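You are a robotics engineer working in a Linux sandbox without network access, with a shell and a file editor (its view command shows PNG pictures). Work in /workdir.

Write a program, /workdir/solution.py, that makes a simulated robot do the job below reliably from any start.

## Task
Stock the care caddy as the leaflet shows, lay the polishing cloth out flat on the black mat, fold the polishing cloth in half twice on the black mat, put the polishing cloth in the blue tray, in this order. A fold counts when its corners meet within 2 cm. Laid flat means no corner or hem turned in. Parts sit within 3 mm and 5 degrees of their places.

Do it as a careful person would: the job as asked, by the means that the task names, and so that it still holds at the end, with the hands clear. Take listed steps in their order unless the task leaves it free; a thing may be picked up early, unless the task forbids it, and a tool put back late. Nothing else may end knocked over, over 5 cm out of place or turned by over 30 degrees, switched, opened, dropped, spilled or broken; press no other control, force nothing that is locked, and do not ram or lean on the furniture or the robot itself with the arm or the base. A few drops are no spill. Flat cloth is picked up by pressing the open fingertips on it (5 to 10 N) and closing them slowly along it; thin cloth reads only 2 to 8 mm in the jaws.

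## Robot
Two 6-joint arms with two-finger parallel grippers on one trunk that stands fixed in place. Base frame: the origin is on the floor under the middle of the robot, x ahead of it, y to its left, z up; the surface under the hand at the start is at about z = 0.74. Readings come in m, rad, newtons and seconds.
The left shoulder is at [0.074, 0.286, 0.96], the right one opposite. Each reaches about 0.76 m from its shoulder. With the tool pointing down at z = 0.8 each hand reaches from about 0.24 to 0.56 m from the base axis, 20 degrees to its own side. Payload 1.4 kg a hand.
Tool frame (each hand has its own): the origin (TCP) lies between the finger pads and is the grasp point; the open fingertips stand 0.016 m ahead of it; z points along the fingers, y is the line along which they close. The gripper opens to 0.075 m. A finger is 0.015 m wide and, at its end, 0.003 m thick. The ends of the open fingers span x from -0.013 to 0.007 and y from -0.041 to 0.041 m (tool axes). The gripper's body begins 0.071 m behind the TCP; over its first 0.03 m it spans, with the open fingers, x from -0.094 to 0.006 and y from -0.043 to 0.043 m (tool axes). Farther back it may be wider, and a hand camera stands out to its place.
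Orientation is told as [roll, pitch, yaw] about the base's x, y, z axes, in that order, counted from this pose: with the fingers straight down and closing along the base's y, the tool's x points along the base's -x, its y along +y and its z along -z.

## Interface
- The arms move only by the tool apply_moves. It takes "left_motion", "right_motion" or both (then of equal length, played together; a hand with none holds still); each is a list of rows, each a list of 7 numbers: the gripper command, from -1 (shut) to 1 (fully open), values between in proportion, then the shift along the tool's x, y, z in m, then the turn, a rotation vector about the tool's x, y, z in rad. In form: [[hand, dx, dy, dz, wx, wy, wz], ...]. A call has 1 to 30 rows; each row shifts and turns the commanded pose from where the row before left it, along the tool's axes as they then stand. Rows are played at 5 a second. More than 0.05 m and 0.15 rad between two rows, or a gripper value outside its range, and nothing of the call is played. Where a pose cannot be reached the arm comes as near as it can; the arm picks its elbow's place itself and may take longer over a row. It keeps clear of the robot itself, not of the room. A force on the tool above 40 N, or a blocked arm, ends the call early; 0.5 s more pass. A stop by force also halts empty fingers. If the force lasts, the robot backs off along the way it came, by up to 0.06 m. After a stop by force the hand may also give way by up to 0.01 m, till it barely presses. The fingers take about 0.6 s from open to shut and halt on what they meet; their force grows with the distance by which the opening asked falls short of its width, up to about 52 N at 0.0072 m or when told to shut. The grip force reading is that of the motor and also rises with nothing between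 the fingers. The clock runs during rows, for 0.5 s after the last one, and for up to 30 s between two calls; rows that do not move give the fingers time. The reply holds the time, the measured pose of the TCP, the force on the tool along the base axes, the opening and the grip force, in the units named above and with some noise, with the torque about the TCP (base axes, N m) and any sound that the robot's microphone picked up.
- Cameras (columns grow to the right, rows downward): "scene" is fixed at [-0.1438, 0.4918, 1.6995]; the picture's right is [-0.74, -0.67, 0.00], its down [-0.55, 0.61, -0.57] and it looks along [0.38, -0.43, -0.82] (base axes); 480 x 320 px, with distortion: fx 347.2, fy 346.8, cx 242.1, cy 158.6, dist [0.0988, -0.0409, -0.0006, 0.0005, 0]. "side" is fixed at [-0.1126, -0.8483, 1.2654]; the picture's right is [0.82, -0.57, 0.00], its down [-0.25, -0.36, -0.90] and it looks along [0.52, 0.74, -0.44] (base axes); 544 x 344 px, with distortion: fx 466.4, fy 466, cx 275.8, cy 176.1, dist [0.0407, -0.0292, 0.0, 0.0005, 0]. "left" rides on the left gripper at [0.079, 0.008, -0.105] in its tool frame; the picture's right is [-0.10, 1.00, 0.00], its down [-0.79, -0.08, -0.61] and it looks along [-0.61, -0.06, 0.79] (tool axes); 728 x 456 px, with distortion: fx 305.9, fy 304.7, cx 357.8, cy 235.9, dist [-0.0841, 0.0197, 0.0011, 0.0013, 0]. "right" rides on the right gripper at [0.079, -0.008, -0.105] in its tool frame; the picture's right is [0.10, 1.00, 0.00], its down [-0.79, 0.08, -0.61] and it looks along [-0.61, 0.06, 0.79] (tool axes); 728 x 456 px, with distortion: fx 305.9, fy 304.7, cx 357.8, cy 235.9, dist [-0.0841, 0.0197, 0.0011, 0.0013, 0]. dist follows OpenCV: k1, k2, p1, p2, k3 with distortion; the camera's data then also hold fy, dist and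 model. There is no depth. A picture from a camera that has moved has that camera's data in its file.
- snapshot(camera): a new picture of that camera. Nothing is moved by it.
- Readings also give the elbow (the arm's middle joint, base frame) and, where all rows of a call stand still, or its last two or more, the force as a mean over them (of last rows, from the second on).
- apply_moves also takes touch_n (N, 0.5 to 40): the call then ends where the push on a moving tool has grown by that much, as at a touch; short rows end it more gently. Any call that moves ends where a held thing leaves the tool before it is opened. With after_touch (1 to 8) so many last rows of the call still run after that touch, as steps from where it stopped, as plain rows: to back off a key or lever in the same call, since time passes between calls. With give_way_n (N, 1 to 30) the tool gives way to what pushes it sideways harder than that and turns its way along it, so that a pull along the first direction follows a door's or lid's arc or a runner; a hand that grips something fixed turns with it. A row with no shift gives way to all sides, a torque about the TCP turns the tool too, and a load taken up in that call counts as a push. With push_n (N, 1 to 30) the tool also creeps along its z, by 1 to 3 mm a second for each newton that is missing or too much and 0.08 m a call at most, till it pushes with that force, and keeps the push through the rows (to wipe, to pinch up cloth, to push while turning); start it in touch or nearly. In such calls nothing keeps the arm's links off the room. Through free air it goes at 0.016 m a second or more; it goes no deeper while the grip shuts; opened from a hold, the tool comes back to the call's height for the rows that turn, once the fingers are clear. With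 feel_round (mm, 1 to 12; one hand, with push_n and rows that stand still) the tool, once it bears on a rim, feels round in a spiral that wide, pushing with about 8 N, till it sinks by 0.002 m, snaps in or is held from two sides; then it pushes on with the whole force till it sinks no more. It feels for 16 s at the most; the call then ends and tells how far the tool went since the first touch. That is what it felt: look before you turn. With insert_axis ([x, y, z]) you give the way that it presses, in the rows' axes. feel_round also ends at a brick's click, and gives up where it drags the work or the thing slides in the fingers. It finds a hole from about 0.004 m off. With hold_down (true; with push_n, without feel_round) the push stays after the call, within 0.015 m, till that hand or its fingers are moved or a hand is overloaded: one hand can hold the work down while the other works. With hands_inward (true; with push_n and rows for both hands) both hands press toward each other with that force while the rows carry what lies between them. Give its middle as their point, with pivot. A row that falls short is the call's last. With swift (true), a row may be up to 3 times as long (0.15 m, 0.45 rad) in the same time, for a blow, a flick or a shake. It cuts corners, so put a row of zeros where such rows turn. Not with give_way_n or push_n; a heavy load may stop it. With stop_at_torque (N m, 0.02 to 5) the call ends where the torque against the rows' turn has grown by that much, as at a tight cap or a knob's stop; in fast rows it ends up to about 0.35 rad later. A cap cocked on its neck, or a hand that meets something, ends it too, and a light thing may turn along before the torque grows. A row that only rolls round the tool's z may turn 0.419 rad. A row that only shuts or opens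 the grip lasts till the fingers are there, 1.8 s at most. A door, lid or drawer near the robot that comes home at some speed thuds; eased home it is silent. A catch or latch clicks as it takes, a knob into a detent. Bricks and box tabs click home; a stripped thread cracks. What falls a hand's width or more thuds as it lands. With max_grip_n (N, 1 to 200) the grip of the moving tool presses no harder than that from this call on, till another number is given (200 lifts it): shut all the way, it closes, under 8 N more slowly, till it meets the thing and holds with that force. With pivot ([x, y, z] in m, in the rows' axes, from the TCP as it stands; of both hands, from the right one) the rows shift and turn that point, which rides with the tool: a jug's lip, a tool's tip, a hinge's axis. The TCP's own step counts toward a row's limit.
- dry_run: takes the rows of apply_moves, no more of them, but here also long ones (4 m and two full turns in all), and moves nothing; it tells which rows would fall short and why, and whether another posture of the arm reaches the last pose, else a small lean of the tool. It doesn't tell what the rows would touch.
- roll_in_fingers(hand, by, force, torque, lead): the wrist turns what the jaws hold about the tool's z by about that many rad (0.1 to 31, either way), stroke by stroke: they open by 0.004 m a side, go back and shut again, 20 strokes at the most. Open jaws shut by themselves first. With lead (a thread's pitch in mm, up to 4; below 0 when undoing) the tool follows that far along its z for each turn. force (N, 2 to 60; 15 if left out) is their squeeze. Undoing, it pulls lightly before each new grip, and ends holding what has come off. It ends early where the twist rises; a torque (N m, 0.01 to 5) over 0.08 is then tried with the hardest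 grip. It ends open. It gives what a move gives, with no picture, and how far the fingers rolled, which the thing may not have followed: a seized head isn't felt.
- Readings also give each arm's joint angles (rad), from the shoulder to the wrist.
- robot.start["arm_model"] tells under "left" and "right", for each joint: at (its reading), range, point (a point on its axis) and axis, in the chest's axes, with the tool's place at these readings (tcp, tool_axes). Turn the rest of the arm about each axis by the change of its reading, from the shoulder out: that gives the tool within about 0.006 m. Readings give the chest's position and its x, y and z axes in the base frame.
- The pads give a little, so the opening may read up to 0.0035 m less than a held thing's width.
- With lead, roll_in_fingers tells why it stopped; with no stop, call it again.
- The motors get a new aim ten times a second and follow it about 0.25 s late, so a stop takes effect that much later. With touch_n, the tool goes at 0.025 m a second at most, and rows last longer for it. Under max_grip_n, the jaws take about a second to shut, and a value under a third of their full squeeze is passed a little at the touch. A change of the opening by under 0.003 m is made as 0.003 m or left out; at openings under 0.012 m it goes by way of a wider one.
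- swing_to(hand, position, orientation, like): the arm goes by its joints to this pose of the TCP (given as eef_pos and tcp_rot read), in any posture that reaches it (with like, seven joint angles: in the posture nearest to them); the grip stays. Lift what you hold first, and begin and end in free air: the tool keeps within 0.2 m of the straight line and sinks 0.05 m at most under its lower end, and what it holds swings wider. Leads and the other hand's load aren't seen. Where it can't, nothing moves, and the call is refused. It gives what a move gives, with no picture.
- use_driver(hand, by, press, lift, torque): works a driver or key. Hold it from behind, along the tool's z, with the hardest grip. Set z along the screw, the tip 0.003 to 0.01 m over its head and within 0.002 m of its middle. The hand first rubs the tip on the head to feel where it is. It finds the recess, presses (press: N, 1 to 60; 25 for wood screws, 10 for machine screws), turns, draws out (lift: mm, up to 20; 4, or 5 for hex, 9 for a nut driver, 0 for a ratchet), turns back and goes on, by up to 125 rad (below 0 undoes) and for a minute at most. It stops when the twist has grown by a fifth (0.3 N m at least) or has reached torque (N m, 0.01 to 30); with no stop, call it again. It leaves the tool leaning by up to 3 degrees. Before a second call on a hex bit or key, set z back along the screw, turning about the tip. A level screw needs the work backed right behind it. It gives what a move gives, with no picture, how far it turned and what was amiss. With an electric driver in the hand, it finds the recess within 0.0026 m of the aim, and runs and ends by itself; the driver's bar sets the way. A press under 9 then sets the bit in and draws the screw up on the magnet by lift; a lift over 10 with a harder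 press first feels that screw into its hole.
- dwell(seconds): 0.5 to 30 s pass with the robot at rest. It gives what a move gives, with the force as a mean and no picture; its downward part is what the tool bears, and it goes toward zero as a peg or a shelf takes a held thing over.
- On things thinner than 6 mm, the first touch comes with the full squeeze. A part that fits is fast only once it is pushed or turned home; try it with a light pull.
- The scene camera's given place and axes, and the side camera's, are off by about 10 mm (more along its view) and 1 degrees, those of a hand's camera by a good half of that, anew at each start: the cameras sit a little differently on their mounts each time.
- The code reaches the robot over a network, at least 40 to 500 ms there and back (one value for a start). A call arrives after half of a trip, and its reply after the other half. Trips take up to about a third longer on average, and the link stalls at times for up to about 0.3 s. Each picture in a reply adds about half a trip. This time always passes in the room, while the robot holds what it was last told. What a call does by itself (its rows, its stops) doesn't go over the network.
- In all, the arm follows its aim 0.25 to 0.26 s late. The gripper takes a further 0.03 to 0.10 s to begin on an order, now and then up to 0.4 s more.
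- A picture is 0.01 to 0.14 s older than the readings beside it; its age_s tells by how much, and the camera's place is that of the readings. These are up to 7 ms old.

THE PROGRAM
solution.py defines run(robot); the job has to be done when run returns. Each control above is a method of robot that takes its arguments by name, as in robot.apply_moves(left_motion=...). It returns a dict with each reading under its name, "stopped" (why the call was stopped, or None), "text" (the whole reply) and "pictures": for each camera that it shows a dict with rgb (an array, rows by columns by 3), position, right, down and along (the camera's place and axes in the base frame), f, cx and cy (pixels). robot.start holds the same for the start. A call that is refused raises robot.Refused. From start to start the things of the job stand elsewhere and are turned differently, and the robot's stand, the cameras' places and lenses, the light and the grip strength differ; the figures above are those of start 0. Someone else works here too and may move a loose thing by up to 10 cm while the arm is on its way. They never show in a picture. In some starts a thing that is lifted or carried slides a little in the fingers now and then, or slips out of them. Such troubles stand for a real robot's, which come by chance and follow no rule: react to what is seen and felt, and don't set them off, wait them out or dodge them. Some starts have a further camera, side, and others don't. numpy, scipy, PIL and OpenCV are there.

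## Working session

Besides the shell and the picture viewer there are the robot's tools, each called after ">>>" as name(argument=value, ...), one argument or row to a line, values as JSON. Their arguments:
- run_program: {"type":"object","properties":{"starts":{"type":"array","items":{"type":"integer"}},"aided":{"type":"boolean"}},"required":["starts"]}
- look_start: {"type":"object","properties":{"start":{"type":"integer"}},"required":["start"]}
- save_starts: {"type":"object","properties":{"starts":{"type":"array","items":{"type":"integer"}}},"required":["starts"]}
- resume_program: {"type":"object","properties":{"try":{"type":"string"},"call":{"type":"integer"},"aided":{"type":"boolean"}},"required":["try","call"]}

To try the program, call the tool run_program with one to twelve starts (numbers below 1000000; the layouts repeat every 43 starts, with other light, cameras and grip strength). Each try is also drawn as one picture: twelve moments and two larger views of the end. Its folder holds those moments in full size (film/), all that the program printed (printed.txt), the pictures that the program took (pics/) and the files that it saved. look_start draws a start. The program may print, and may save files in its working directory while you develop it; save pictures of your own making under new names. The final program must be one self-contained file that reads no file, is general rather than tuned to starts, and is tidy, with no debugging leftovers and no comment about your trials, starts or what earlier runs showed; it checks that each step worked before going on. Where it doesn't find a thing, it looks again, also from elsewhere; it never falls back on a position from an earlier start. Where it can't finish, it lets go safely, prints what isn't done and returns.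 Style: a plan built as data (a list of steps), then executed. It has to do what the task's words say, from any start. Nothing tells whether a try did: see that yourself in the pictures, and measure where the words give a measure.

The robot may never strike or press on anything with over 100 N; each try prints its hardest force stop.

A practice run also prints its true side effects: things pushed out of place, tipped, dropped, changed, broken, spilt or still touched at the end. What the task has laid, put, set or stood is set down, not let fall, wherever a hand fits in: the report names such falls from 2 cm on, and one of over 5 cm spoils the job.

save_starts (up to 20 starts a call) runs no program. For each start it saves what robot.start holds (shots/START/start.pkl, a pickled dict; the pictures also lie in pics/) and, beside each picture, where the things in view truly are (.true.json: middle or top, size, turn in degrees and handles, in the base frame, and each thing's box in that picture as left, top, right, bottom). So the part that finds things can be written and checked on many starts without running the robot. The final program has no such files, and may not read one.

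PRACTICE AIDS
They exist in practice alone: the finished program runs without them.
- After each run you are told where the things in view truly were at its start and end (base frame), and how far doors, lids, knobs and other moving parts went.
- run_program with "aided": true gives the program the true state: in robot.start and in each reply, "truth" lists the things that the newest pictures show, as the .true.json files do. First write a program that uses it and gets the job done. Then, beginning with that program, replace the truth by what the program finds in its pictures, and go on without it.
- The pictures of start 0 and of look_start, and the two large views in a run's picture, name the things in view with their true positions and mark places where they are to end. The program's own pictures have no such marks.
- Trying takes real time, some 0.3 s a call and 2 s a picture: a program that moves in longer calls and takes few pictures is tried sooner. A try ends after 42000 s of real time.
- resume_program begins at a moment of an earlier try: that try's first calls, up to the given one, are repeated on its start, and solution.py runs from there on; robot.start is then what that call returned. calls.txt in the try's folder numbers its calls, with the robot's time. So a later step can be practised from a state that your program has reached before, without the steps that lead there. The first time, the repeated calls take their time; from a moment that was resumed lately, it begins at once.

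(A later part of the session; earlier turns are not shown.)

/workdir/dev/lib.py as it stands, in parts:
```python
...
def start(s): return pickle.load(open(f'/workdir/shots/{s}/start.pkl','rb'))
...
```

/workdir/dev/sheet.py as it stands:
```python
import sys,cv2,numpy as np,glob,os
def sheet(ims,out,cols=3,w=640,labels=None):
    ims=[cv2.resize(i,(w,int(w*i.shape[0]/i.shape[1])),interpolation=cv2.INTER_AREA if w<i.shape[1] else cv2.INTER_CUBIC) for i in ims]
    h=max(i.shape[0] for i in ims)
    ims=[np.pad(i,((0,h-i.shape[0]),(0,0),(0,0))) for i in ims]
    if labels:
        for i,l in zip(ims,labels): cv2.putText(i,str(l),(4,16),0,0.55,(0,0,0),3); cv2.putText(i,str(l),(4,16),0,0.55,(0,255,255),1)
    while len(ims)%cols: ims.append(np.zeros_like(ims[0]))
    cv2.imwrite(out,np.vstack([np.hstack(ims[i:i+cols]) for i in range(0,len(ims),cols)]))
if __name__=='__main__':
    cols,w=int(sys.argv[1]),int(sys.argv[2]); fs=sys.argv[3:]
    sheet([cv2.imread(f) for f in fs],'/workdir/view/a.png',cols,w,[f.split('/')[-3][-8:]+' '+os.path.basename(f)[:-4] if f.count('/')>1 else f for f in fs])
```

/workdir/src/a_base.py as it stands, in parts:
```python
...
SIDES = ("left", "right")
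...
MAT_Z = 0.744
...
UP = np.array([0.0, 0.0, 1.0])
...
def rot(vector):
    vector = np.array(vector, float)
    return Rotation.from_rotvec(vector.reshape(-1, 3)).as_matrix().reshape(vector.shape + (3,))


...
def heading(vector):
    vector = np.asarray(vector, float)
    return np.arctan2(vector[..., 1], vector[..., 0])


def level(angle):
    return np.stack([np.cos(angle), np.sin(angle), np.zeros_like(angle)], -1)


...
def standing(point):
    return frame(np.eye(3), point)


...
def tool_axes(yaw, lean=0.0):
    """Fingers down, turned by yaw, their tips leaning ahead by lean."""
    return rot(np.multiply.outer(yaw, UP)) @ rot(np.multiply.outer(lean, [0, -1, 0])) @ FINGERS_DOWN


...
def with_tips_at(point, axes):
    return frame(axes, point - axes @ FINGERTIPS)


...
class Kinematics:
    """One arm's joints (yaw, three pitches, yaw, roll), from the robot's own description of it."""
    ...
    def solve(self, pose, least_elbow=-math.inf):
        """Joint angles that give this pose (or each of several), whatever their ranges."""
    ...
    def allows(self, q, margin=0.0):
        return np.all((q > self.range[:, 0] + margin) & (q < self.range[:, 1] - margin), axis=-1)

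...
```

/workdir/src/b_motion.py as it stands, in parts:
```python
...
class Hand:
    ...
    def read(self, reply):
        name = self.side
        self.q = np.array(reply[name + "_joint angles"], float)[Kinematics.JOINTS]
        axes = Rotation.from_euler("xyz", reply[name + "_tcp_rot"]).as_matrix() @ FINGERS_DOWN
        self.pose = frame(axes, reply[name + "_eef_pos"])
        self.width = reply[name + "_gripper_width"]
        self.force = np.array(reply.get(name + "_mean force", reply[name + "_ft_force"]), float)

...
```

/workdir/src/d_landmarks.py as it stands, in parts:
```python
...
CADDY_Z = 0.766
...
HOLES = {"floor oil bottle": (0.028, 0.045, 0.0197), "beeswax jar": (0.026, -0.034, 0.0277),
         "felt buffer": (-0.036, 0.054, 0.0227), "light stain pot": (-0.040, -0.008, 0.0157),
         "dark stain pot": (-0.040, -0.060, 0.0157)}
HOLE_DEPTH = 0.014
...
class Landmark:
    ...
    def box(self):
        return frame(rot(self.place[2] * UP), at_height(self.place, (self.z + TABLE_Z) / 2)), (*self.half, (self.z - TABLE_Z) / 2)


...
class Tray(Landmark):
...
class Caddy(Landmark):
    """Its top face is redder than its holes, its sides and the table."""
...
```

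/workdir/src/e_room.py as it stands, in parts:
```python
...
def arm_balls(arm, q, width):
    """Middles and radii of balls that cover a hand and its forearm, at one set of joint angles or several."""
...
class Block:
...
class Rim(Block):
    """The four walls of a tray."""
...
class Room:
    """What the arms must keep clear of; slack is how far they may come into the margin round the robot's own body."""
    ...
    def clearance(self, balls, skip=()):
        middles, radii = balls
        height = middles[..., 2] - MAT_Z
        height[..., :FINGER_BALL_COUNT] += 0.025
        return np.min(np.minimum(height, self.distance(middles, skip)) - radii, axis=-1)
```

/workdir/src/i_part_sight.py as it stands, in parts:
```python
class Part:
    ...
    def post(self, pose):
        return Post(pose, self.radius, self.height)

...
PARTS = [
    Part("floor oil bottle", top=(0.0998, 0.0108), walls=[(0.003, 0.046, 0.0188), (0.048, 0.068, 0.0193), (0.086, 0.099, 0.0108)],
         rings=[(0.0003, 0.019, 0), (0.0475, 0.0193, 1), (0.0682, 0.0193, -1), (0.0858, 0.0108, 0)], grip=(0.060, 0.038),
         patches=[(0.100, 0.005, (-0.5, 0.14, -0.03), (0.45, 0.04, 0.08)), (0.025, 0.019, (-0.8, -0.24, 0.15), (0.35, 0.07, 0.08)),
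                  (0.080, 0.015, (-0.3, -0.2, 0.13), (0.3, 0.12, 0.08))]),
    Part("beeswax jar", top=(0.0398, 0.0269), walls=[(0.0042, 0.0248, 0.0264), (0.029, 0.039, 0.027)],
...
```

```bash
cd /workdir && cat dev/lib.py | head -40; cat py; cat > dev/t_face.py <<'EOF'
import sys,pickle,json,glob,numpy as np,math,types
S=types.ModuleType('S'); sys.modules['S']=S
exec(''.join(open(f).read() for f in sorted(glob.glob('/workdir/src/*.py'))),S.__dict__)
globals().update({k:v for k,v in S.__dict__.items() if not k.startswith('__')})
np.set_printoptions(precision=2,suppress=True,linewidth=200)
st=pickle.load(open('/workdir/shots/0/start.pkl','rb'))
K={s:Kinematics(st,s) for s in SIDES}
print(K['left'].range)
def truth(s):
    th={}
    for f in glob.glob(f'/workdir/shots/{s}/pics/*.true.json'):
        for t in json.load(open(f))['things']: th[t['name']]=t
    return th
if __name__=='__main__':
    th=truth(0)
    for k,v in th.items(): print(k,{a:b for a,b in v.items() if a not in('name','box')})
    print([ (p.name,p.__dict__) for p in PARTS])
EOF
./py dev/t_face.py
```

```text
import sys,pickle,glob,json,os
_ns={}
for f in sorted(glob.glob('/workdir/src/*.py')): exec(compile(open(f).read(),f,'exec'),globals())
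sys.path.insert(0,'/workdir/dev')
from sheet import sheet
np.set_printoptions(precision=4,suppress=True,linewidth=160)
def start(s): return pickle.load(open(f'/workdir/shots/{s}/start.pkl','rb'))
def truth(s):
    th={}
    for f in glob.glob(f'/workdir/shots/{s}/pics/*.true.json'):
        for t in json.load(open(f))['things']: th[t['name']]=t
    return th
STARTS=sorted(int(x) for x in os.listdir('/workdir/shots'))
def zoom(im,x0,y0,x1,y1,k=3,step=20,gain=1.0):
    c=cv2.resize(np.clip(im[y0:y1,x0:x1]*gain,0,255).astype(np.uint8),None,fx=k,fy=k,interpolation=cv2.INTER_CUBIC)
    for x in range(-(-x0//step)*step,x1,step):
        X=int((x-x0+.5)*k); cv2.line(c,(X,0),(X,8),(0,0,255)); cv2.putText(c,str(x),(X-12,20),0,0.38,(0,0,255))
        for y in range(-(-y0//step)*step,y1,step): cv2.circle(c,(X,int((y-y0+.5)*k)),1,(0,0,255),-1)
    for y in range(-(-y0//step)*step,y1,step):
        Y=int((y-y0+.5)*k); cv2.putText(c,str(y),(0,Y+4),0,0.38,(0,0,255))
    return c
def load_view(f):
    d=pickle.load(open(f,'rb')); v=View.__new__(View); v.__dict__.update(d); v.images={}
    v.rgb=cv2.imdecode(d['png'],1); v.hidden=np.unpackbits(d['hid'])[:v.height*v.width].reshape(v.height,v.width)>0
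    return v
def views(run,tag=None):
    vs=[load_view(f) for f in sorted(glob.glob(f'{run}/views/*.pkl'))]
    return [v for v in vs if tag is None or str(v.tag).startswith(tag)]
def marked(v):
    im=v.rgb[...,::-1].copy(); c=v.truth.get('polishing cloth')
    if c:
        for i,p in enumerate(v.project(np.array(c['own_corners']))):
            if np.isfinite(p).all() and abs(p).max()<3000: cv2.circle(im,tuple(np.round(p).astype(int)),7,[(0,0,255),(255,0,0),(255,0,255),(255,255,0)][i],2)
    return im
def ortho(vs,centre,half=0.27,z=MAT_Z+0.003,step=0.001):
    g=level_grid([*centre[:2],0],(half,half),step,z); acc=np.zeros(g.shape,np.float32); best=np.full(g.shape[:2],-9.0)
    for v in vs:
        px=v.project(g); ok=sample((~v.hidden).astype(np.float32),px)>.99
        d=g-v.pose[:3,3]; sc=np.where(ok,-np.linalg.norm(d[...,:2],axis=2),-9); up=sc>best
        acc[up]=sample(v.rgb,px)[up]; best=np.maximum(best,sc)
#!/bin/bash
cd /workdir; PYTHONPATH=/workdir/dev:$PYTHONPATH exec python3 "$@"
[[-2.58  3.02]
 [-1.54  2.06]
 [ 0.5   3.05]
 [-1.54  1.54]
 [ 0.03  3.11]
 [-2.06  2.06]]
floor oil bottle {'centre': [0.245, -0.443, 0.79], 'size': [0.038, 0.038, 0.1], 'yaw': -50.0, 'tilt': 0, 'foot_top_z': [0.74, 0.84]}
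beeswax jar {'centre': [0.261, -0.24, 0.76], 'size': [0.054, 0.054, 0.04], 'yaw': -5.0, 'tilt': 0, 'foot_top_z': [0.74, 0.78]}
felt buffer {'centre': [0.305, -0.36, 0.764], 'size': [0.044, 0.044, 0.048], 'yaw': 150.0, 'tilt': 0, 'foot_top_z': [0.74, 0.788]}
light stain pot {'centre': [0.306, -0.436, 0.763], 'size': [0.03, 0.03, 0.047], 'yaw': -168.0, 'tilt': 0, 'foot_top_z': [0.74, 0.787]}
dark stain pot {'centre': [0.224, -0.334, 0.763], 'size': [0.03, 0.03, 0.047], 'yaw': -3.0, 'tilt': 0, 'foot_top_z': [0.74, 0.787]}
polishing cloth {'centre': [0.533, 0.367, 0.763], 'corners': [[0.568, 0.28, 0.741], [0.594, 0.466, 0.774], [0.507, 0.444, 0.746], [0.49, 0.31, 0.763]], 'top_z': 0.802, 'own_corners': [[0.502, 0.348, 0.741], [0.568, 0.28, 0.741], [0.49, 0.31, 0.763], [0.569, 0.472, 0.741]], 'lies_open': 0.2}
black mat {'top': [0.353, 0.03, 0.744], 'size': [0.38, 0.37], 'yaw': -90.0}
tray {'top': [0.276, 0.393, 0.744], 'size': [0.199, 0.199], 'yaw': -92.0}
care caddy {'centre': [0.423, -0.295, 0.753], 'size': [0.176, 0.136, 0.026], 'yaw': -90.0, 'tilt': 0, 'foot_top_z': [0.74, 0.766]}
leaflet {'centre': [0.667, -0.212, 0.873], 'size': [0.42, 0.193, 0.265], 'yaw': -90.0, 'tilt': 0, 'foot_top_z': [0.74, 1.005]}
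blue tray {'centre': [0.276, 0.393, 0.75], 'size': [0.205, 0.205, 0.02], 'yaw': -92.0, 'tilt': 0, 'foot_top_z': [0.74, 0.76]}
yellow plug {'centre': [0.33, -0.58, 0.747], 'size': [0.014, 0.014, 0.054], 'yaw': -90.0, 'tilt': 90, 'foot_top_z': [0.74, 0.754]}
[('floor oil bottle', {'name': 'floor oil bottle', 'walls': [(0.003, 0.046, 0.0188), (0.048, 0.068, 0.0193), (0.086, 0.099, 0.0108)], 'rings': [(0.0003, 0.019, 0), (0.0475, 0.0193, 1), (0.0682, 0.0193, -1), (0.0858, 0.0108, 0)], 'height': 0.0998, 'top_radius': 0.0108, 'radius': 0.0193, 'grip_height': 0.06, 'grip_width': 0.038, 'free_width': 0.049600000000000005, 'patch_heights': array([0.1 , 0.03, 0.08]), 'patch_radii': array([0.01, 0.02, 0.01]), 'tints': array([[-0.5 ,  0.14, -0.03],
       [-0.8 , -0.24,  0.15],
       [-0.3 , -0.2 ,  0.13]]), 'spreads': array([[0.45, 0.04, 0.08],
       [0.35, 0.07, 0.08],
       [0.3 , 0.12, 0.08]]), 'profile': array([[0.  , 0.02],
       [0.  , 0.02],
       [0.05, 0.02],
       [0.05, 0.02],
       [0.05, 0.02],
       [0.07, 0.02],
       [0.07, 0.02],
       [0.09, 0.01],
       [0.09, 0.01],
       [0.1 , 0.01],
       [0.1 , 0.01]])}), ('beeswax jar', {'name': 'beeswax jar', 'walls': [(0.0042, 0.0248, 0.0264), (0.029, 0.039, 0.027)], 'rings': [(0.0042, 0.0264, 1), (0.0248, 0.0264, -1)], 'height': 0.0398, 'top_radius': 0.0269, 'radius': 0.027, 'grip_height': 0.036, 'grip_width': 0.054, 'free_width': 0.065, 'patch_heights': array([0.04, 0.01, 0.03]), 'patch_radii': array([0.01, 0.03, 0.03]), 'tints': array([[ 0.3 ,  0.19,  0.75],
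       [-0.16,  0.18,  0.18],
       [-0.37,  0.33,  1.1 ]]), 'spreads': array([[0.3 , 0.1 , 0.45],
       [0.4 , 0.04, 0.14],
       [0.35, 0.07, 0.35]]), 'profile': array([[0.  , 0.03],
       [0.  , 0.03],
       [0.02, 0.03],
       [0.02, 0.03],
       [0.03, 0.03],
       [0.04, 0.03],
       [0.04, 0.03]])}), ('felt buffer', {'name': 'felt buffer', 'walls': [(0.002, 0.016, 0.022), (0.03, 0.044, 0.0151)], 'rings': [(0.0003, 0.0217, 0), (0.0085, 0.0218, -1), (0.0169, 0.0217, 0), (0.024, 0.0121, 0)], 'height': 0.0475, 'top_radius': 0.0133, 'radius': 0.022, 'grip_height': 0.044, 'grip_width': 0.03, 'free_width': 0.05499999999999999, 'patch_heights': array([0.05, 0.01, 0.04]), 'patch_radii': array([0.01, 0.02, 0.01]), 'tints': array([[ 0.3 ,  0.32,  0.36],
       [-0.38,  0.35,  0.4 ],
       [-0.25,  0.41,  0.52]]), 'spreads': array([[0.2 , 0.08, 0.1 ],
       [0.35, 0.05, 0.08],
       [0.35, 0.04, 0.07]]), 'profile': array([[0.  , 0.02],
       [0.  , 0.02],
       [0.01, 0.02],
       [0.02, 0.02],
       [0.02, 0.02],
       [0.02, 0.01],
       [0.03, 0.02],
       [0.04, 0.02],
       [0.05, 0.01]])}), ('light stain pot', {'name': 'light stain pot', 'walls': [(0.0057, 0.0263, 0.0149), (0.035, 0.046, 0.015)], 'rings': [(0.0003, 0.0146, 0), (0.0057, 0.0149, 1), (0.0263, 0.0149, -1)], 'height': 0.0468, 'top_radius': 0.0149, 'radius': 0.015, 'grip_height': 0.042, 'grip_width': 0.03, 'free_width': 0.040999999999999995, 'patch_heights': array([0.05, 0.01, 0.04]), 'patch_radii': array([0.01, 0.01, 0.01]), 'tints': array([[ 0.54,  0.13,  0.05],
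       [-0.13,  0.17,  0.13],
       [ 0.05,  0.21,  0.26]]), 'spreads': array([[0.2 , 0.05, 0.11],
       [0.35, 0.04, 0.07],
       [0.3 , 0.04, 0.09]]), 'profile': array([[0.  , 0.01],
       [0.01, 0.01],
       [0.01, 0.01],
       [0.03, 0.01],
       [0.03, 0.01],
       [0.04, 0.01],
       [0.05, 0.01],
       [0.05, 0.01]])}), ('dark stain pot', {'name': 'dark stain pot', 'walls': [(0.0057, 0.0263, 0.0149), (0.035, 0.046, 0.015)], 'rings': [(0.0003, 0.0146, 0), (0.0057, 0.0149, 1), (0.0263, 0.0149, -1)], 'height': 0.0468, 'top_radius': 0.0149, 'radius': 0.015, 'grip_height': 0.042, 'grip_width': 0.03, 'free_width': 0.040999999999999995, 'patch_heights': array([0.05, 0.01, 0.04]), 'patch_radii': array([0.01, 0.01, 0.01]), 'tints': array([[-0.3 ,  0.36,  0.2 ],
       [-0.17,  0.16,  0.13],
       [-1.  ,  0.33,  0.29]]), 'spreads': array([[0.35, 0.13, 0.14],
       [0.4 , 0.04, 0.07],
       [0.3 , 0.12, 0.11]]), 'profile': array([[0.  , 0.01],
       [0.01, 0.01],
       [0.01, 0.01],
       [0.03, 0.01],
       [0.03, 0.01],
       [0.04, 0.01],
       [0.05, 0.01],
       [0.05, 0.01]])})]
```

```bash
cd /workdir && cat >> dev/t_face.py <<'EOF'
def face(point, psi, roll, flip, bank=0.0):
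    d = level(psi); z = math.sin(roll)*d - math.cos(roll)*UP; y = flip*(math.cos(roll)*d + math.sin(roll)*UP)
    return with_tips_at(point, np.column_stack([np.cross(y, z), y, z]) @ rot([0, 0, bank]))
def ok(side, pose, room, w=0.038):
    q = K[side].solve(pose)
    if not K[side].allows(q, 0.04): return 0
    return 2 if room.clearance(arm_balls(K[side], q, w)) > 0.002 else 1
EOF
cat > dev/t.py <<'EOF'
from t_face import *
room=Room()
for roll in (45,58):
  print('roll',roll,' psi from -135..45 step 15; a/b = flips ok, # both')
  for x in (0.24,0.28,0.32,0.36,0.42,0.48,0.54):
    row=[]
    for y in (0.32,0.24,0.16,0.08,0.0):
        s=''
        for psi in range(-135,46,15):
            r=[ok('left',face(np.array([x,y,MAT_Z+0.018]),math.radians(psi),math.radians(roll),f),room)==2 for f in (1,-1)]
            s+='#' if all(r) else 'a' if r[0] else 'b' if r[1] else '.' if psi not in(-90,0) else '|'
        row.append(s)
    print(x,'   '.join(row))
EOF
./py dev/t.py
```

```text
[[-2.58  3.02]
 [-1.54  2.06]
 [ 0.5   3.05]
 [-1.54  1.54]
 [ 0.03  3.11]
 [-2.06  2.06]]
roll 45  psi from -135..45 step 15; a/b = flips ok, # both
0.24 ##.|.....|...   #b.|.....|...   bb.|.....|...   bb.|.....|...   bb.|.....|...
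0.28 ##b|.....|...   #bb|.....|...   bbb|.....|...   bbb|.....|...   bbb|.....|...
0.32 ##bbbb...|...   #bbbbb...|...   bbbbbb...|...   bbbbb#...|...   bbbb##...|...
0.36 abbbbbbbb###a   bbbbbbb####aa   bbbbbb####aaa   bbbbb####aaaa   bbbbb###aaaaa
0.42 ..bbbbbb####a   .bbbbbb####aa   .bbbbb####aaa   .bbbb####aaaa   .bbbb####aaa.
0.48 ...bbbbb####a   ..bbbbb####aa   ..bbbb####aaa   ..bbbb####aaa   ..bbb####aaa.
0.54 ...|bbbb####a   ...|bbb####aa   ...bbb####aaa   ...bbb####aa.   ...|b####aa..
roll 58  psi from -135..45 step 15; a/b = flips ok, # both
0.24 ##.|.....|...   ##.|.....|...   bb.|.....|...   bb.|.....|...   bb.|.....|...
0.28 ###|.....|...   ##b|.....|...   bbb|.....|...   bbb|.....|...   bbb|.....|...
0.32 .a#bb....|...   a#bbb....|...   bbbbb....|...   bbbbb....|...   bbbbb....|...
0.36 ..bbbbbb.|..a   .bbbbbb..|..a   .bbbbbb..|..a   .bbbbbb..|..a   .bbb#bb..|...
0.42 ...bbbbbbba#a   ..bbbbb#baaaa   ..bbbb##b#aaa   .bbbb###b#aaa   ..bbb###baaa.
0.48 ...|bbbb####a   ...bbbb####aa   ...bbb####aaa   ..bbb#####aaa   ..bbb####aaa.
0.54 ...|bbb#####a   ...|bbb####aa   ...bbb#####aa   ...bbb####aa.   ...bb#####a..
```

```bash
cd /workdir && cat dev/x_h.py; echo ------; cat dev/x_v.py; echo -----; grep -c GOT runs/*/log.txt | awk -F'[/_:]' '$NF>0{a[$2]+=$NF} END{for(k in a) print k,a[k]}' | sort; grep -h "^[0-9]* cloth" dev/resume.txt | tr '\n' ' '
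```

```text
class Late(BaseException): pass
_begin = begin
def begin(step):
    if time.time() - _STATE['t0'] > LIMIT: raise Late()
    _begin(step)
def once(step, action, mishaps):
    begin(step)
    try: action()
    except mishaps as m: say('MISHAP', m, short_trace() if not isinstance(m, Trouble) else ''); step.put_down()
    tag('over'); step.look(); after(step)
def cycles(robot):
    cell = Cell(robot); plan, mishaps = make_plan(cell), (Trouble, robot.Refused, ValueError, IndexError)
    first_step(plan); h = _STATE['cloth']; start = int(os.getcwd().split('start')[-1])
    try:
        carry_out(plan[6], mishaps); n = 0
        while time.time() - _STATE['t0'] < AGAIN or n == 0:
            if not carry_out(plan[7], mishaps): break
            if not carry_out(plan[8], mishaps): say('F1 FAILED'); continue
            second(h, plan, mishaps, start, n); n += 1
    except Late: say('LATE')
_run = cycles
------
LIMIT, AGAIN = 3300, 1900
def second(h, plan, mishaps, start, n):
    h.RIDGE_FIRST = (STARTS.index(start) + n) % 2 == 0
    once(plan[9], h.fold_again, mishaps); say('   quartered', h.is_quartered())
    if h.is_bundle():
        once(plan[9], h.square_up, mishaps); say('   quartered', h.is_quartered())
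    if h.is_bundle(): carry_out(plan[10], mishaps)
STARTS = [0, 3, 4, 5, 6, 8, 9, 10, 12, 14, 16, 31]
-----
104 2
105 2
106 8
107 7
108 2
118 73
118 cloth 
```

```bash
cd /workdir && for d in runs/118_start*; do echo "== $d"; grep -E "GOT|aim|STATE F|MISHAP" $d/log.txt | cut -c1-190 | sed 's/^\[[0-9]* t[0-9.]* r[0-9]*\]//' | head -14; done | head -130
```

```text
== runs/118_start0
    aim l [144,138,11] true from aim 134(0) 149(3)
    aim r [139,144,14] true from aim 159(2) 127(1)
    GOT l [125,128] off -1.4 w 2.1 tips 0.5 true 117(0) 128(3) z [1,1,6,9]
    GOT r [112,129] off -8.2 w 2.1 tips 6.5 true 127(2) 112(1) z [1,1,6,9]
    aim r [110,135,23] true from aim 140(2) 104(1)
    GOT r [125,102] off 11.4 w 2.4 tips 0.2 true 139(2) 87(1) z [1,1,6,8]
    aim r [128,117,15] true from aim 136(2) 108(1)
    GOT r [122,114] off 4.0 w 2.7 tips -1.9 true 136(2) 98(1) z [1,1,6,8]
 STATE F9 open 0.5 area 0.0420 sides [142,293,144,291] fill 0.961 dent 2 yaw -3 box [147,297] mat 1 MEET {21:14,30:9} z [2,1,7,11]
    aim l [156,145,16] true from aim 184(1)/190(2) 193(0)/193(3)
    GOT l [142,120] off 11.1 w 2.7 tips 0.5 true 173(1)/177(2) 172(0)/170(3) z [1,1,6,10]
    aim l [156,138,22] true from aim 180(1)/184(2) 194(0)/193(3)
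    GOT l [127,129] off -0.8 w 8.1 tips -2.1 true 170(1)/172(2) 179(0)/178(3) z [1,1,6,10]
    aim l [143,148,19] true from aim 183(1)/184(2) 193(0)/192(3)
== runs/118_start10
    aim l [149,142,14] true from aim 135(1) 153(2)
    aim r [138,142,15] true from aim 149(3) 134(0)
    GOT l [129,134] off -2.7 w 2.1 tips 0.0 true 118(1) 137(2) z [1,10,4,10]
    GOT r [123,124] off -0.5 w 2.2 tips -3.7 true 129(3) 117(0) z [1,10,4,10]
 STATE F8 open 0.51 area 0.0427 sides [145,283,147,296] fill 0.970 dent 1 yaw 2 box [147,298] mat 1 MEET {21:22,30:6} z [7,1,10,13]
    aim r [139,153,75] true from aim 166(0)/163(3) 140(1)/159(2)
    GOT r [122,113] off 4.5 w 3.7 tips 0.7 true 146(0)/142(3) 116(1)/133(2) z [7,1,9,12]
== runs/118_start12
    aim l [143,144,16] true from aim 134(0) 151(3)
    aim r [147,145,14] true from aim 148(2) 139(1)
    GOT l [120,130] off -5.0 w 2.0 tips -0.8 true 112(0) 137(3) z [7,1,6,1]
    GOT r [114,132] off -9.1 w 2.3 tips -3.1 true 114(2) 124(1) z [7,1,6,1]
    aim l [123,129,15] true from aim 118(0) 131(3)
    aim r [120,145,17] true from aim 138(2) 123(1)
    GOT l [111,112] off -0.5 w 2.3 tips 0.3 true 100(0) 119(3) z [6,1,7,1]
    GOT r [124,114] off 4.7 w 2.3 tips -0.7 true 124(2) 108(1) z [6,1,7,1]
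    aim r [123,127,16] true from aim 129(2) 119(1)
    GOT r [130,111] off 9.3 w 2.3 tips -1.8 true 129(2) 105(1) z [6,1,7,1]
    aim r [129,128,17] true from aim 128(2) 126(1)
    GOT r [126,115] off 5.4 w 7.8 tips 0.2 true 126(2) 110(1) z [6,1,7,1]
 STATE F10 open 0.51 area 0.0427 sides [145,287,143,300] fill 0.942 dent 6 yaw 0 box [149,304] mat 1 MEET {21:30,30:8} z [1,13,18,6]
== runs/118_start14
    aim l [142,145,17] true from aim 129(1) 158(0)
    aim r [147,141,19] true from aim 154(3) 134(2)
    GOT l [127,131] off -2.0 w 1.9 tips -0.3 true 114(1) 139(0) z [5,1,3,2]
    GOT r [134,128] off 2.9 w 2.2 tips -1.2 true 138(3) 116(2) z [5,1,3,2]
 STATE F6 open 0.5 area 0.0423 sides [142,287,145,292] fill 0.966 dent 2 yaw 1 box [148,295] mat 1 MEET {10:9,32:8} z [10,1,4,8]
 MISHAP math domain error File "solution.py", line 2851, in once | File "solution.py", line 2573, in fold_again | ValueError: math domain error
    aim l [143,143,16] true from aim 128(1) 157(0)
    aim r [143,143,16] true from aim 153(3) 134(2)
    GOT l [129,128] off 0.1 w 1.9 tips 0.8 true 114(1) 135(0) z [14,1,2,3]
    GOT r [131,123] off 4.1 w 2.2 tips -5.0 true 139(3) 115(2) z [14,1,2,3]
 STATE F13 open 0.5 area 0.0425 sides [144,290,143,294] fill 0.969 dent 3 yaw 1 box [147,298] mat 1 MEET {10:15,32:10} z [22,10,1,11]
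    aim l [150,143,20] true from aim 196(2)/196(3) 191(0)/201(1)
    GOT l [131,116] off 7.6 w 5.1 tips 1.3 true 184(2)/182(3) 167(0)/179(1) z [21,11,1,10]
    aim l [139,126,19] true from aim 185(2)/184(3) 184(0)/195(1)
== runs/118_start16
    aim l [146,137,15] true from aim 138(3) 148(0)
    aim r [144,144,15] true from aim 140(1) 150(2)
    GOT l [132,121] off 5.1 w 2.3 tips 5.0 true 127(3) 125(0) z [1,1,5,3]
    GOT r [130,126] off 2.1 w 2.3 tips -0.6 true 123(1) 135(2) z [1,1,5,3]
    aim l [147,134,20] true from aim 135(3) 147(0)
    GOT l [131,119] off 5.6 w 2.1 tips 6.2 true 127(3) 124(0) z [1,1,5,3]
    aim l [127,127,18] true from aim 120(3) 134(0)
    GOT l [118,105] off 6.3 w 2.3 tips 3.2 true 113(3) 110(0) z [1,1,5,3]
    aim l [122,118,17] true from aim 110(3) 132(0)
    GOT l [102,111] off -4.5 w 2.5 tips 4.1 true 98(3) 114(0) z [1,1,5,3]
 STATE F5 open 0.51 area 0.0411 sides [146,294,137,284] fill 0.957 dent 3 yaw 2 box [146,294] mat 1 MEET {21:7,30:13} z [1,7,1,1]
    aim l [148,141,17] true from aim 187(1)/183(2) 183(0)/177(3)
    GOT l [119,129] off -5.2 w 2.1 tips -3.0 true 167(1)/164(2) 169(0)/163(3) z [1,7,1,1]
    aim l [144,131,22] true from aim 184(1)/181(2) 174(0)/168(3)
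== runs/118_start3
    aim l [141,142,12] true from aim 157(1) 123(0)
    aim r [144,147,16] true from aim 134(3) 154(2)
    GOT l [126,123] off 1.3 w 2.2 tips 2.2 true 144(1) 102(0) z [18,1,4,9]
    GOT r [134,123] off 5.7 w 2.2 tips 1.1 true 117(3) 135(2) z [18,1,4,9]
    aim r [139,126,18] true from aim 116(3) 145(2)
    GOT r [115,125] off -5.0 w 2.6 tips 1.6 true 98(3) 136(2) z [18,1,4,8]
    aim r [116,129,15] true from aim 109(3) 132(2)
    GOT r [101,125] off -12.4 w 2.9 tips -1.6 true 84(3) 136(2) z [18,1,4,9]
    aim r [111,124,19] true from aim 108(3) 123(2)
    GOT r [101,99] off 1.2 w 2.9 tips -2.7 true 84(3) 109(2) z [18,1,1,9]
 STATE F6 open 0.5 area 0.0408 sides [140,283,134,311] fill 0.918 dent 12 yaw -7 box [143,311] mat 0 MEET {10:21,32:59} z [17,2,1,9]
== runs/118_start31
 MISHAP the cloth is not where it was seen 
 MISHAP the cloth is not where it was seen 
 MISHAP the cloth is not where it was seen 
 MISHAP the cloth is not where it was seen 
 MISHAP the cloth did not come up in the fingers 
== runs/118_start4
 MISHAP the cloth did not come up in the fingers 
    aim l [143,145,13] true from aim 149(2) 138(1)
    aim r [142,142,15] true from aim 138(0) 143(3)
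    GOT l [123,131] off -3.9 w 2.0 tips 1.0 true 130(2) 120(1) z [4,1,1,1]
    GOT r [127,128] off -0.4 w 2.0 tips -2.4 true 123(0) 129(3) z [4,1,1,1]
 STATE F10 open 0.5 area 0.0426 sides [145,292,145,291] fill 0.976 dent 3 yaw -2 box [148,294] mat 1 MEET {21:4,30:5} z [9,1,1,7]
    aim l [149,143,18] true from aim 184(0)/184(3) 183(1)/184(2)
    GOT l [133,128] off 2.9 w 2.3 tips 0.5 true 169(0)/168(3) 166(1)/167(2) z [11,1,1,8]
    aim l [131,110,78] true from aim 139(0)/139(3) 153(1)/156(2)
    GOT l [125,132] off -3.4 w 3.3 tips 4.7 true 126(0)/127(3) 133(1)/143(2) z [11,1,1,8]
== runs/118_start5
    aim l [142,140,18] true from aim 151(1) 133(2)
    aim r [141,142,15] true from aim 130(3) 156(0)
    GOT l [127,122] off 2.6 w 2.1 tips 2.9 true 137(1) 115(2) z [1,1,1,2]
    GOT r [126,122] off 2.1 w 2.0 tips -0.3 true 113(3) 141(0) z [1,1,1,2]
 STATE F5 open 0.5 area 0.0420 sides [147,289,141,292] fill 0.976 dent 1 yaw 0 box [146,295] mat 1 MEET {21:25,30:2} z [5,1,3,6]
    aim l [144,126,0] true from aim 149(0)/149(3) 138(1)/158(2)
    GOT l [123,117] off 3.1 w 8.1 tips 3.2 true 139(0)/130(3) 116(1)/137(2) z [6,1,2,7]
    aim l [143,148,0] true from aim 152(0)/145(3) 130(1)/150(2)
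    GOT l [125,118] off 3.4 w 8.4 tips -0.8 true 140(0)/131(3) 115(1)/134(2) z [6,1,1,7]
    aim l [140,144,0] true from aim 156(0)/149(3) 125(1)/146(2)
    GOT l [124,117] off 3.5 w 3.2 tips 1.5 true 138(0)/128(3) 111(1)/133(2) z [8,1,2,8]
== runs/118_start6
    aim l [144,141,17] true from aim 124(2) 157(1)
    aim r [145,147,12] true from aim 156(0) 130(3)
    GOT l [91,124] off -16.5 w 2.2 tips 2.8 true 70(2) 138(1) z [10,14,5,1]
    GOT r [134,129] off 2.1 w 2.2 tips -0.6 true 139(0) 111(3) z [10,14,5,1]
    aim l [89,144,17] true from aim 98(2) 127(1)
    GOT l [123,100] off 11.3 w 2.2 tips -1.1 true 102(2) 113(1) z [9,14,6,1]
    aim l [124,113,17] true from aim 97(2) 133(1)
    GOT l [118,99] off 9.4 w 2.2 tips -1.4 true 96(2) 112(1) z [10,14,6,1]
    aim l [119,111,18] true from aim 90(2) 133(1)
    GOT l [118,98] off 10.0 w 2.4 tips 1.0 true 97(2) 111(1) z [10,14,6,1]
 STATE F6 open 0.54 area 0.0443 sides [138,293,160,300] fill 0.908 dent 5 yaw -3 box [161,303] mat 1 MEET {21:54,30:24} z [14,17,1,3]
 MISHAP the cloth did not come up in the fingers 
== runs/118_start8
    aim l [143,140,15] true from aim 145(2) 140(3)
    aim r [141,143,13] true from aim 138(0) 139(1)
    GOT l [123,126] off -1.4 w 2.1 tips 0.4 true 128(2) 123(3) z [1,1,1,9]
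    GOT r [128,127] off 0.6 w 2.3 tips 0.2 true 121(0) 124(1) z [1,1,1,9]
 STATE F6 open 0.5 area 0.0408 sides [138,288,144,287] fill 0.958 dent 5 yaw -3 box [144,296] mat 1 MEET {10:24,32:7} z [1,1,3,10]
    aim l [153,142,74] true from aim 153(0)/143(1) 164(2)/163(3)
    GOT l [133,117] off 8.1 w 2.3 tips 2.2 true 130(0)/133(1) 139(2)/129(3) z [1,3,3,10]
    aim l [146,132,65] true from aim 131(0)/135(1) 156(2)/154(3)
```

```bash
cd /workdir && cat > dev/t.py <<'EOF'
from t_face import *
room=Room()
print('max roll for the left hand, lower fingertip on the mat at x,y; psi -45,-30,-15,0,15,30 (flip a/b best)')
for x in (0.24,0.26,0.28,0.30,0.32,0.34,0.36,0.40):
    row=[]
    for y in (0.28,0.2,0.12,0.04,-0.04):
        s=[]
        for psi in (-45,-30,-15,0,15,30):
            best=0;bf=' '
            for f in (1,-1):
              for roll in range(15,66,3):
                r=math.radians(roll); p=np.array([x,y,MAT_Z])+0.022*(math.cos(r)*level(math.radians(psi))+math.sin(r)*UP)
                if ok('left',face(p,math.radians(psi),r,f),room)==2 and roll>best: best=roll;bf='ab'[f<0]
            s.append(f'{best:2d}{bf}')
        row.append(' '.join(s))
    print(x,'  |  '.join(row))
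EOF
./py dev/t.py; grep -n "TRUNK" -r src | head; grep -il "trunk\|robot itself" runs/*/calls.log 2>/dev/null | wc -l; grep -h DRY runs/*/calls.log | cut -c1-250 | sed 's/^[0-9]* //' | sed 's/[0-9.]\+/N/g' | sort | uniq -c | sort -rn | head -8
```

```text
[[-2.58  3.02]
 [-1.54  2.06]
 [ 0.5   3.05]
 [-1.54  1.54]
 [ 0.03  3.11]
 [-2.06  2.06]]
max roll for the left hand, lower fingertip on the mat at x,y; psi -45,-30,-15,0,15,30 (flip a/b best)
0.24  0   0  18b 21a 18a  0   |   0   0  18b 21a 18a  0   |   0   0  18b 21a 18a  0   |   0   0   0  21a 18a  0   |   0   0   0  21a 18a  0 
0.26  0  18b 27b 27a 27a 18a  |   0  18b 27b 30a 27a 18a  |   0  18b 27b 30a 27a 18a  |   0  18b 21a 30a 27a 18a  |   0  18b 21a 30a 27a 18a
0.28 21b 27b 33b 33a 36a 27a  |  21a 27a 33b 33a 36a 27a  |  21a 27a 36b 33a 36a 27a  |  21a 27a 30a 33a 36a 27a  |  21a 27a 30a 33a 36a 27a
0.3 36b 39b 39b 36a 39a 39a  |  36a 39b 36a 36a 39a 39a  |  36a 39b 39b 36a 39a 39a  |  36a 39b 36a 36a 39a 39a  |  36a 39b 36a 36a 39a 39a
0.32 51b 48b 45b 42a 45a 48a  |  51b 48b 42b 42a 45a 48a  |  51b 48b 45b 42a 45a 48a  |  51b 48b 45b 42a 45a 48a  |  51b 48b 39a 42a 45a 48a
0.34 63b 51b 48b 45a 48a 51a  |  63b 51b 48b 45a 48a 51a  |  60b 51b 48b 45a 48a 51a  |  60b 51b 48b 45a 48a 51a  |  63b 51b 45a 45a 48a 51a
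0.36 63b 57b 51b 48a 51a 57a  |  63b 57b 51b 48a 51a 57a  |  63b 57b 51b 48a 51a 57a  |  63b 57b 51b 48a 51a 57a  |  63b 57b 48a 48a 51a 57a
0.4 63b 63b 60b 54a 60a 63a  |  63b 63b 57b 54a 60a 63a  |  63b 60b 60b 54a 60a 63a  |  63a 63b 60b 54a 60a 63a  |  63a 63b 60b 54a 60a 63a
src/e_room.py:13:TRUNK_X, TRUNK_Z = 0.163, 0.86
src/e_room.py:73:    BODY = {"robot": Block(standing([TRUNK_X - 0.2, 0.0, TRUNK_Z - 0.2]), (0.208, 0.43, 0.208)),
src/f_cell.py:165:        view.hide_ledge(TRUNK_X + 0.006, TRUNK_Z)
src/j_stocking.py:125:        blind = eyes[:, 0] + (foot[0] - part.radius - eyes[:, 0]) * (eyes[:, 2] - TRUNK_Z) / (eyes[:, 2] - foot[2]) < TRUNK_X + 0.008
0
      9 DRY {'left hand would fall short': 'row N, N (row N: the arm would meet the other arm; short by N m and N rad; another posture of the arm reaches the last pose)', 'right hand would fall short': 'row N, N (row N: the arm would meet the othe
      6 DRY {'left hand would fall short': 'row N (row N: the arm would meet the other arm; short by N m and N rad; another posture of the arm reaches the last pose)', 'right hand would fall short': 'row N (row N: the arm would meet the other arm
      5 DRY {'left hand would fall short': 'row N, N (row N: the arm would meet the other arm; short by N m and N rad; another posture of the arm reaches the last pose)'}
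      5 DRY {'left hand would fall short': 'row N (row N: the arm would meet the other arm; short by N m and N rad; another posture of the arm reaches the last pose)', 'right hand would fall short': 'row N (row N: the arm would meet the other arm;
      4 DRY {'left hand would fall short': 'row N, N, N (row N: the arm would meet the other arm; short by N m and N rad; another posture of the arm reaches the last pose)', 'right hand would fall short': 'row N (row N: the arm would meet the oth
      4 DRY {'left hand would fall short': 'row N, N (row N: the arm would meet the other arm; short by N m and N rad; another posture of the arm reaches the last pose)', 'right hand would fall short': 'row N, N (row N: the arm would meet the oth
      3 DRY {'left hand would fall short': 'row N, N (row N: the arm would meet the other arm; short by N m and N rad; another posture of the arm reaches the last pose)', 'right hand would fall short': 'row N (row N: the arm would meet the other arm
      3 DRY {'left hand would fall short': 'row N (row N: the arm would meet the other arm; short by N m and N rad; another posture of the arm reaches the last pose)'}
```

```bash
cd /workdir && cat > dev/t.py <<'EOF'
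from t_face import *
import collections
L=collections.Counter(); rooms={}
for s in range(43):
    try: th=truth(s)
    except Exception: continue
    if 'black mat' not in th: continue
    m=tuple(np.round(th['black mat']['top'][:2],3)); L[m]+=1
    r=Room(); c=np.array([m[0]+0.07,m[1]-0.325,0])
    r.things['caddy']=Block(*Caddy([c[0],c[1],0]).box())
    for p in PARTS: r.things[p.name]=p.post(standing(c+[*HOLES[p.name][:2],CADDY_Z-HOLE_DEPTH]))
    if 'blue tray' in th: t=th['blue tray']; r.things['tray']=Rim(*Tray([*t['centre'][:2],math.radians(t['yaw'])]).box())
    rooms[m]=r
    if 'leaflet' in th: print(s,m,np.round(np.array(th['leaflet']['centre'][:2])-m,3),th['leaflet']['yaw'],end=' ; ')
print()
pickle.dump({m:{n:(type(t).__name__,t.__dict__) for n,t in r.things.items()} for m,r in rooms.items()},open('/tmp/rooms.pkl','wb'))
for m in sorted(L):
    room=rooms[m]; out=[]
    for dy in (-0.03,0,0.03):
      cx=np.clip(0.365,m[0]-0.038,m[0]+0.038); cy=m[1]+dy; o=''
      for side,sg in (('left',1),('right',-1)):
        hem=np.array([cx+0.1415-0.053,cy+sg*0.1415,MAT_Z]); inw=np.array([0,-sg,0.])
        leans=[l for l in range(0,50,5) if any(ok(side,with_tips_at(hem+0.01*inw+dz*UP,tool_axes(heading(inw),math.radians(l))),room,0.075)==2 for dz in (0,)) and ok(side,with_tips_at(hem+0.03*UP+[0.01,0,0],tool_axes(heading(inw),math.radians(l))),room,0.075)==2]
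        res=[]
        for dpsi in (0,15):
          rolls=[]
          for roll in range(35,66,5):
            r=math.radians(roll); psi=heading(inw)+sg*math.radians(dpsi)
            if all(ok(side,face(hem+d*level(psi)+0.022*(math.cos(r)*level(psi)+math.sin(r)*UP),psi,r,-sg),room)==2 for d in (-0.02,0.013)): rolls.append(roll)
          res.append(f"{min(rolls)}-{max(rolls)}" if rolls else '  -  ')
        o+=f" {side[0]} h{leans[0] if leans else '-':>2} {res[0]} {res[1]}"
      out.append(o)
    print(m,L[m],' |'.join(out))
EOF
./py dev/t.py
```

```text
[[-2.58  3.02]
 [-1.54  2.06]
 [ 0.5   3.05]
 [-1.54  1.54]
 [ 0.03  3.11]
 [-2.06  2.06]]
0 (np.float64(0.353), np.float64(0.03)) [ 0.31 -0.24] -90.0 ; 2 (np.float64(0.353), np.float64(0.13)) [ 0.31 -0.25] -91.0 ; 4 (np.float64(0.353), np.float64(0.03)) [ 0.35 -0.17] -89.0 ; 5 (np.float64(0.353), np.float64(-0.07)) [ 0.33 -0.12] -100.0 ; 7 (np.float64(0.353), np.float64(0.03)) [ 0.37 -0.22] -90.0 ; 14 (np.float64(0.403), np.float64(0.08)) [ 0.3  -0.24] -92.0 ; 16 (np.float64(0.403), np.float64(-0.02)) [ 0.3  -0.24] -92.0 ; 17 (np.float64(0.353), np.float64(-0.07)) [ 0.33 -0.1 ] -103.0 ; 20 (np.float64(0.403), np.float64(-0.07)) [ 0.33 -0.14] -93.0 ; 21 (np.float64(0.403), np.float64(-0.02)) [ 0.34 -0.1 ] -79.0 ; 22 (np.float64(0.353), np.float64(0.08)) [ 0.33 -0.22] -95.0 ; 23 (np.float64(0.353), np.float64(-0.12)) [ 0.3  -0.18] -93.0 ; 25 (np.float64(0.453), np.float64(-0.07)) [ 0.3  -0.21] -101.0 ; 27 (np.float64(0.453), np.float64(0.03)) [ 0.33 -0.21] -102.0 ; 28 (np.float64(0.353), np.float64(0.03)) [ 0.36 -0.2 ] -85.0 ; 32 (np.float64(0.453), np.float64(0.03)) [ 0.34 -0.15] -87.0 ; 33 (np.float64(0.353), np.float64(0.03)) [ 0.31 -0.17] -91.0 ; 34 (np.float64(0.353), np.float64(0.03)) [ 0.36 -0.2 ] -84.0 ; 37 (np.float64(0.403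), np.float64(-0.07)) [ 0.35 -0.21] -96.0 ; 40 (np.float64(0.353), np.float64(-0.02)) [ 0.31 -0.16] -93.0 ; 
(np.float64(0.353), np.float64(-0.12)) 2  l h 5 35-65 35-65 r h 0   -     -   | l h 0 35-65 35-65 r h 0 35-40   -   | l h 0 35-65 35-65 r h 0 35-45 35-40
(np.float64(0.353), np.float64(-0.07)) 2  l h 0 35-65 35-65 r h 0   -     -   | l h 0 35-65 35-65 r h 0 35-40   -   | l h 0 35-65 35-65 r h 0 35-45 35-40
(np.float64(0.353), np.float64(-0.02)) 1  l h 0 35-65 35-65 r h 0   -     -   | l h 0 35-65 35-65 r h 0 35-40   -   | l h 0 35-65 35-65 r h 0 35-45 35-40
(np.float64(0.353), np.float64(0.03)) 6  l h 0 35-65 35-65 r h 0   -     -   | l h 0 35-65 35-65 r h 0 35-40   -   | l h 0 35-65 35-65 r h 0 35-45 35-40
(np.float64(0.353), np.float64(0.08)) 2  l h 0 35-65 35-65 r h 0   -     -   | l h 0 35-65 35-65 r h 0 35-40   -   | l h 0 35-65 35-65 r h 0 35-45 35-40
(np.float64(0.353), np.float64(0.13)) 1  l h 0 35-65 35-65 r h 0   -     -   | l h 0 35-65 35-65 r h 0 35-40   -   | l h 0 35-60 35-65 r h10 35-45 35-40
(np.float64(0.403), np.float64(-0.12)) 1  l h 5 35-65 35-65 r h 0   -     -   | l h 0 35-65 35-60 r h 0 35-35   -   | l h 0 35-65 35-55 r h 0 35-40 35-40
(np.float64(0.403), np.float64(-0.07)) 3  l h 0 35-60 35-60 r h 0   -     -   | l h 0 35-55 35-55 r h 0 35-35   -   | l h 0 35-40 35-40 r h 0 35-40 35-40
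(np.float64(0.403), np.float64(-0.02)) 4  l h 0 35-65 35-60 r h 0   -     -   | l h 0 35-65 35-60 r h 0 35-35   -   | l h 0 35-65 35-50 r h 0 35-40 35-40
(np.float64(0.403), np.float64(0.03)) 1  l h 0 35-65 35-65 r h 0   -     -   | l h 0 35-65 35-60 r h 0 35-35   -   | l h 0 35-65 35-55 r h 0 35-40 35-40
(np.float64(0.403), np.float64(0.08)) 3  l h 0 35-60 35-60 r h 0   -     -   | l h 0 35-60 35-55 r h 0 35-35   -   | l h 0 35-50 35-50 r h 0 35-40 35-40
(np.float64(0.453), np.float64(-0.12)) 1  l h20 35-65 35-65 r h 0   -     -   | l h15 35-60 35-60 r h 0 35-35   -   | l h10 35-55 35-55 r h 0 35-40 35-40
(np.float64(0.453), np.float64(-0.07)) 4  l h10 35-65 35-65 r h 0   -     -   | l h 5 35-65 35-60 r h 0 35-35   -   | l h 0 35-55 35-55 r h 0 35-40 35-40
(np.float64(0.453), np.float64(-0.02)) 3  l h 0 35-60 35-60 r h 0   -     -   | l h 0 35-55 35-55 r h 0 35-35   -   | l h 0 35-40 35-40 r h 0 35-40 35-40
(np.float64(0.453), np.float64(0.03)) 5  l h 0 35-65 35-65 r h 0   -     -   | l h 0 35-65 35-60 r h 0 35-35   -   | l h 0 35-65 35-60 r h 0 35-40 35-40
(np.float64(0.503), np.float64(-0.02)) 3  l h25   -   35-60 r h 5   -     -   | l h20   -   35-55 r h10   -     -   | l h10   -   35-55 r h15   -   35-40
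(np.float64(0.503), np.float64(0.08)) 1  l h 5   -   35-60 r h -   -     -   | l h 0   -   35-50 r h -   -     -   | l h 0   -   35-40 r h -   -   35-40
```

```bash
cd /workdir && grep -v "^\[.*note" runs/125_start4/log.txt | cut -c1-220; cat dev/zz.py
```

```text
[261 t346.6 r8] STATE Fr open 0.5 area 0.0423 sides [144,292,144,290] fill 0.972 dent 2 yaw -2 box [148,294] mat 1 MEET {21:4,30:5} z [9,1,1,7]
[263 t350.8 r18]    aim [73,72,5]
[269 t359.1 r96]    ST hump 0:[74,276,7] 1:[48,1,1] 2:[45,-3,1] 3:[71,280,5] w [29,75]
[273 t366.2 r131]    ST before 0:[74,276,8] 1:[51,-2,1] 2:[48,-5,1] 3:[70,279,6] w [38,75]
[273 t366.2 r131]    z0 6 top 28 F [-0.4  0.6  1. ]
[274 t367.8 r140]    in [0,-1,1] F [ 0.  -0.5 -0.8]
[276 t370.3 r162]    ST shut 0:[73,276,12] 1:[54,2,4] 2:[50,-1,8] 3:[69,279,8] w [3,75]
[276 t370.3 r162]    final roll -5
[278 t372.9 r184]    ST up 0:[71,208,-45] 1:[60,-22,3] 2:[56,-18,6] 3:[67,211,-49] w [3,75]
[280 t375.6 r206]    ST top 0:[71,124,-67] 1:[59,25,-11] 2:[57,16,-7] 3:[67,128,-71] w [3,75]
[282 t378.0 r228]    ST down 0:[69,30,-28] 1:[64,15,-2] 2:[58,11,0] 3:[66,33,-32] w [3,75]
[284 t379.2 r240]    ST placed 0:[72,23,-18] 1:[65,13,1] 2:[58,10,3] 3:[69,26,-21] w [3,75]
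[284 t379.2 r240]    rolls [58, 35, 13, -7, -24, -25, -18, -14, -7, -8, -3]
[290 t387.3 r288] STATE Gr open 0.27 area 0.0218 sides [147,148,147,145] fill 0.978 dent 1 yaw -2 box [150,148] mat 1 at [[6,-2,5],[-4,-1,17],[-5,6,13],[4,-3,3]] MAX 16 xy 14
[290 t387.3 r288] END
"""zz.py run_start ... : crops round the fingers of the stage views, and the last top view"""
from lib import *
ims=[];labs=[];C=0
for r in sys.argv[1:]:
    vs=sorted(views(f'runs/{r}',''),key=lambda v:int(v.name.split('_')[0])); n=len(ims)
    for v in vs:
        if str(v.tag).startswith('st') and v.tag[3:] not in os.environ.get('X','').split():
            ims.append(marked(v)[::-1,::-1][110:456,200:546].copy()); labs.append(f"{r[:3]} {v.tag}")
    g=[v for v in vs if str(v.tag).startswith('over')]; g=[v for v in g if v.tag==g[-1].tag][-2:]
    ims.append(drawtop(g,g[-1].truth['polishing cloth']['centre'],float(os.environ.get('H',0.13)),tips=False)); labs.append(r); C=max(C,len(ims)-n)
show(ims,int(os.environ.get('C',C)),int(os.environ.get('W',300)),labs)
```

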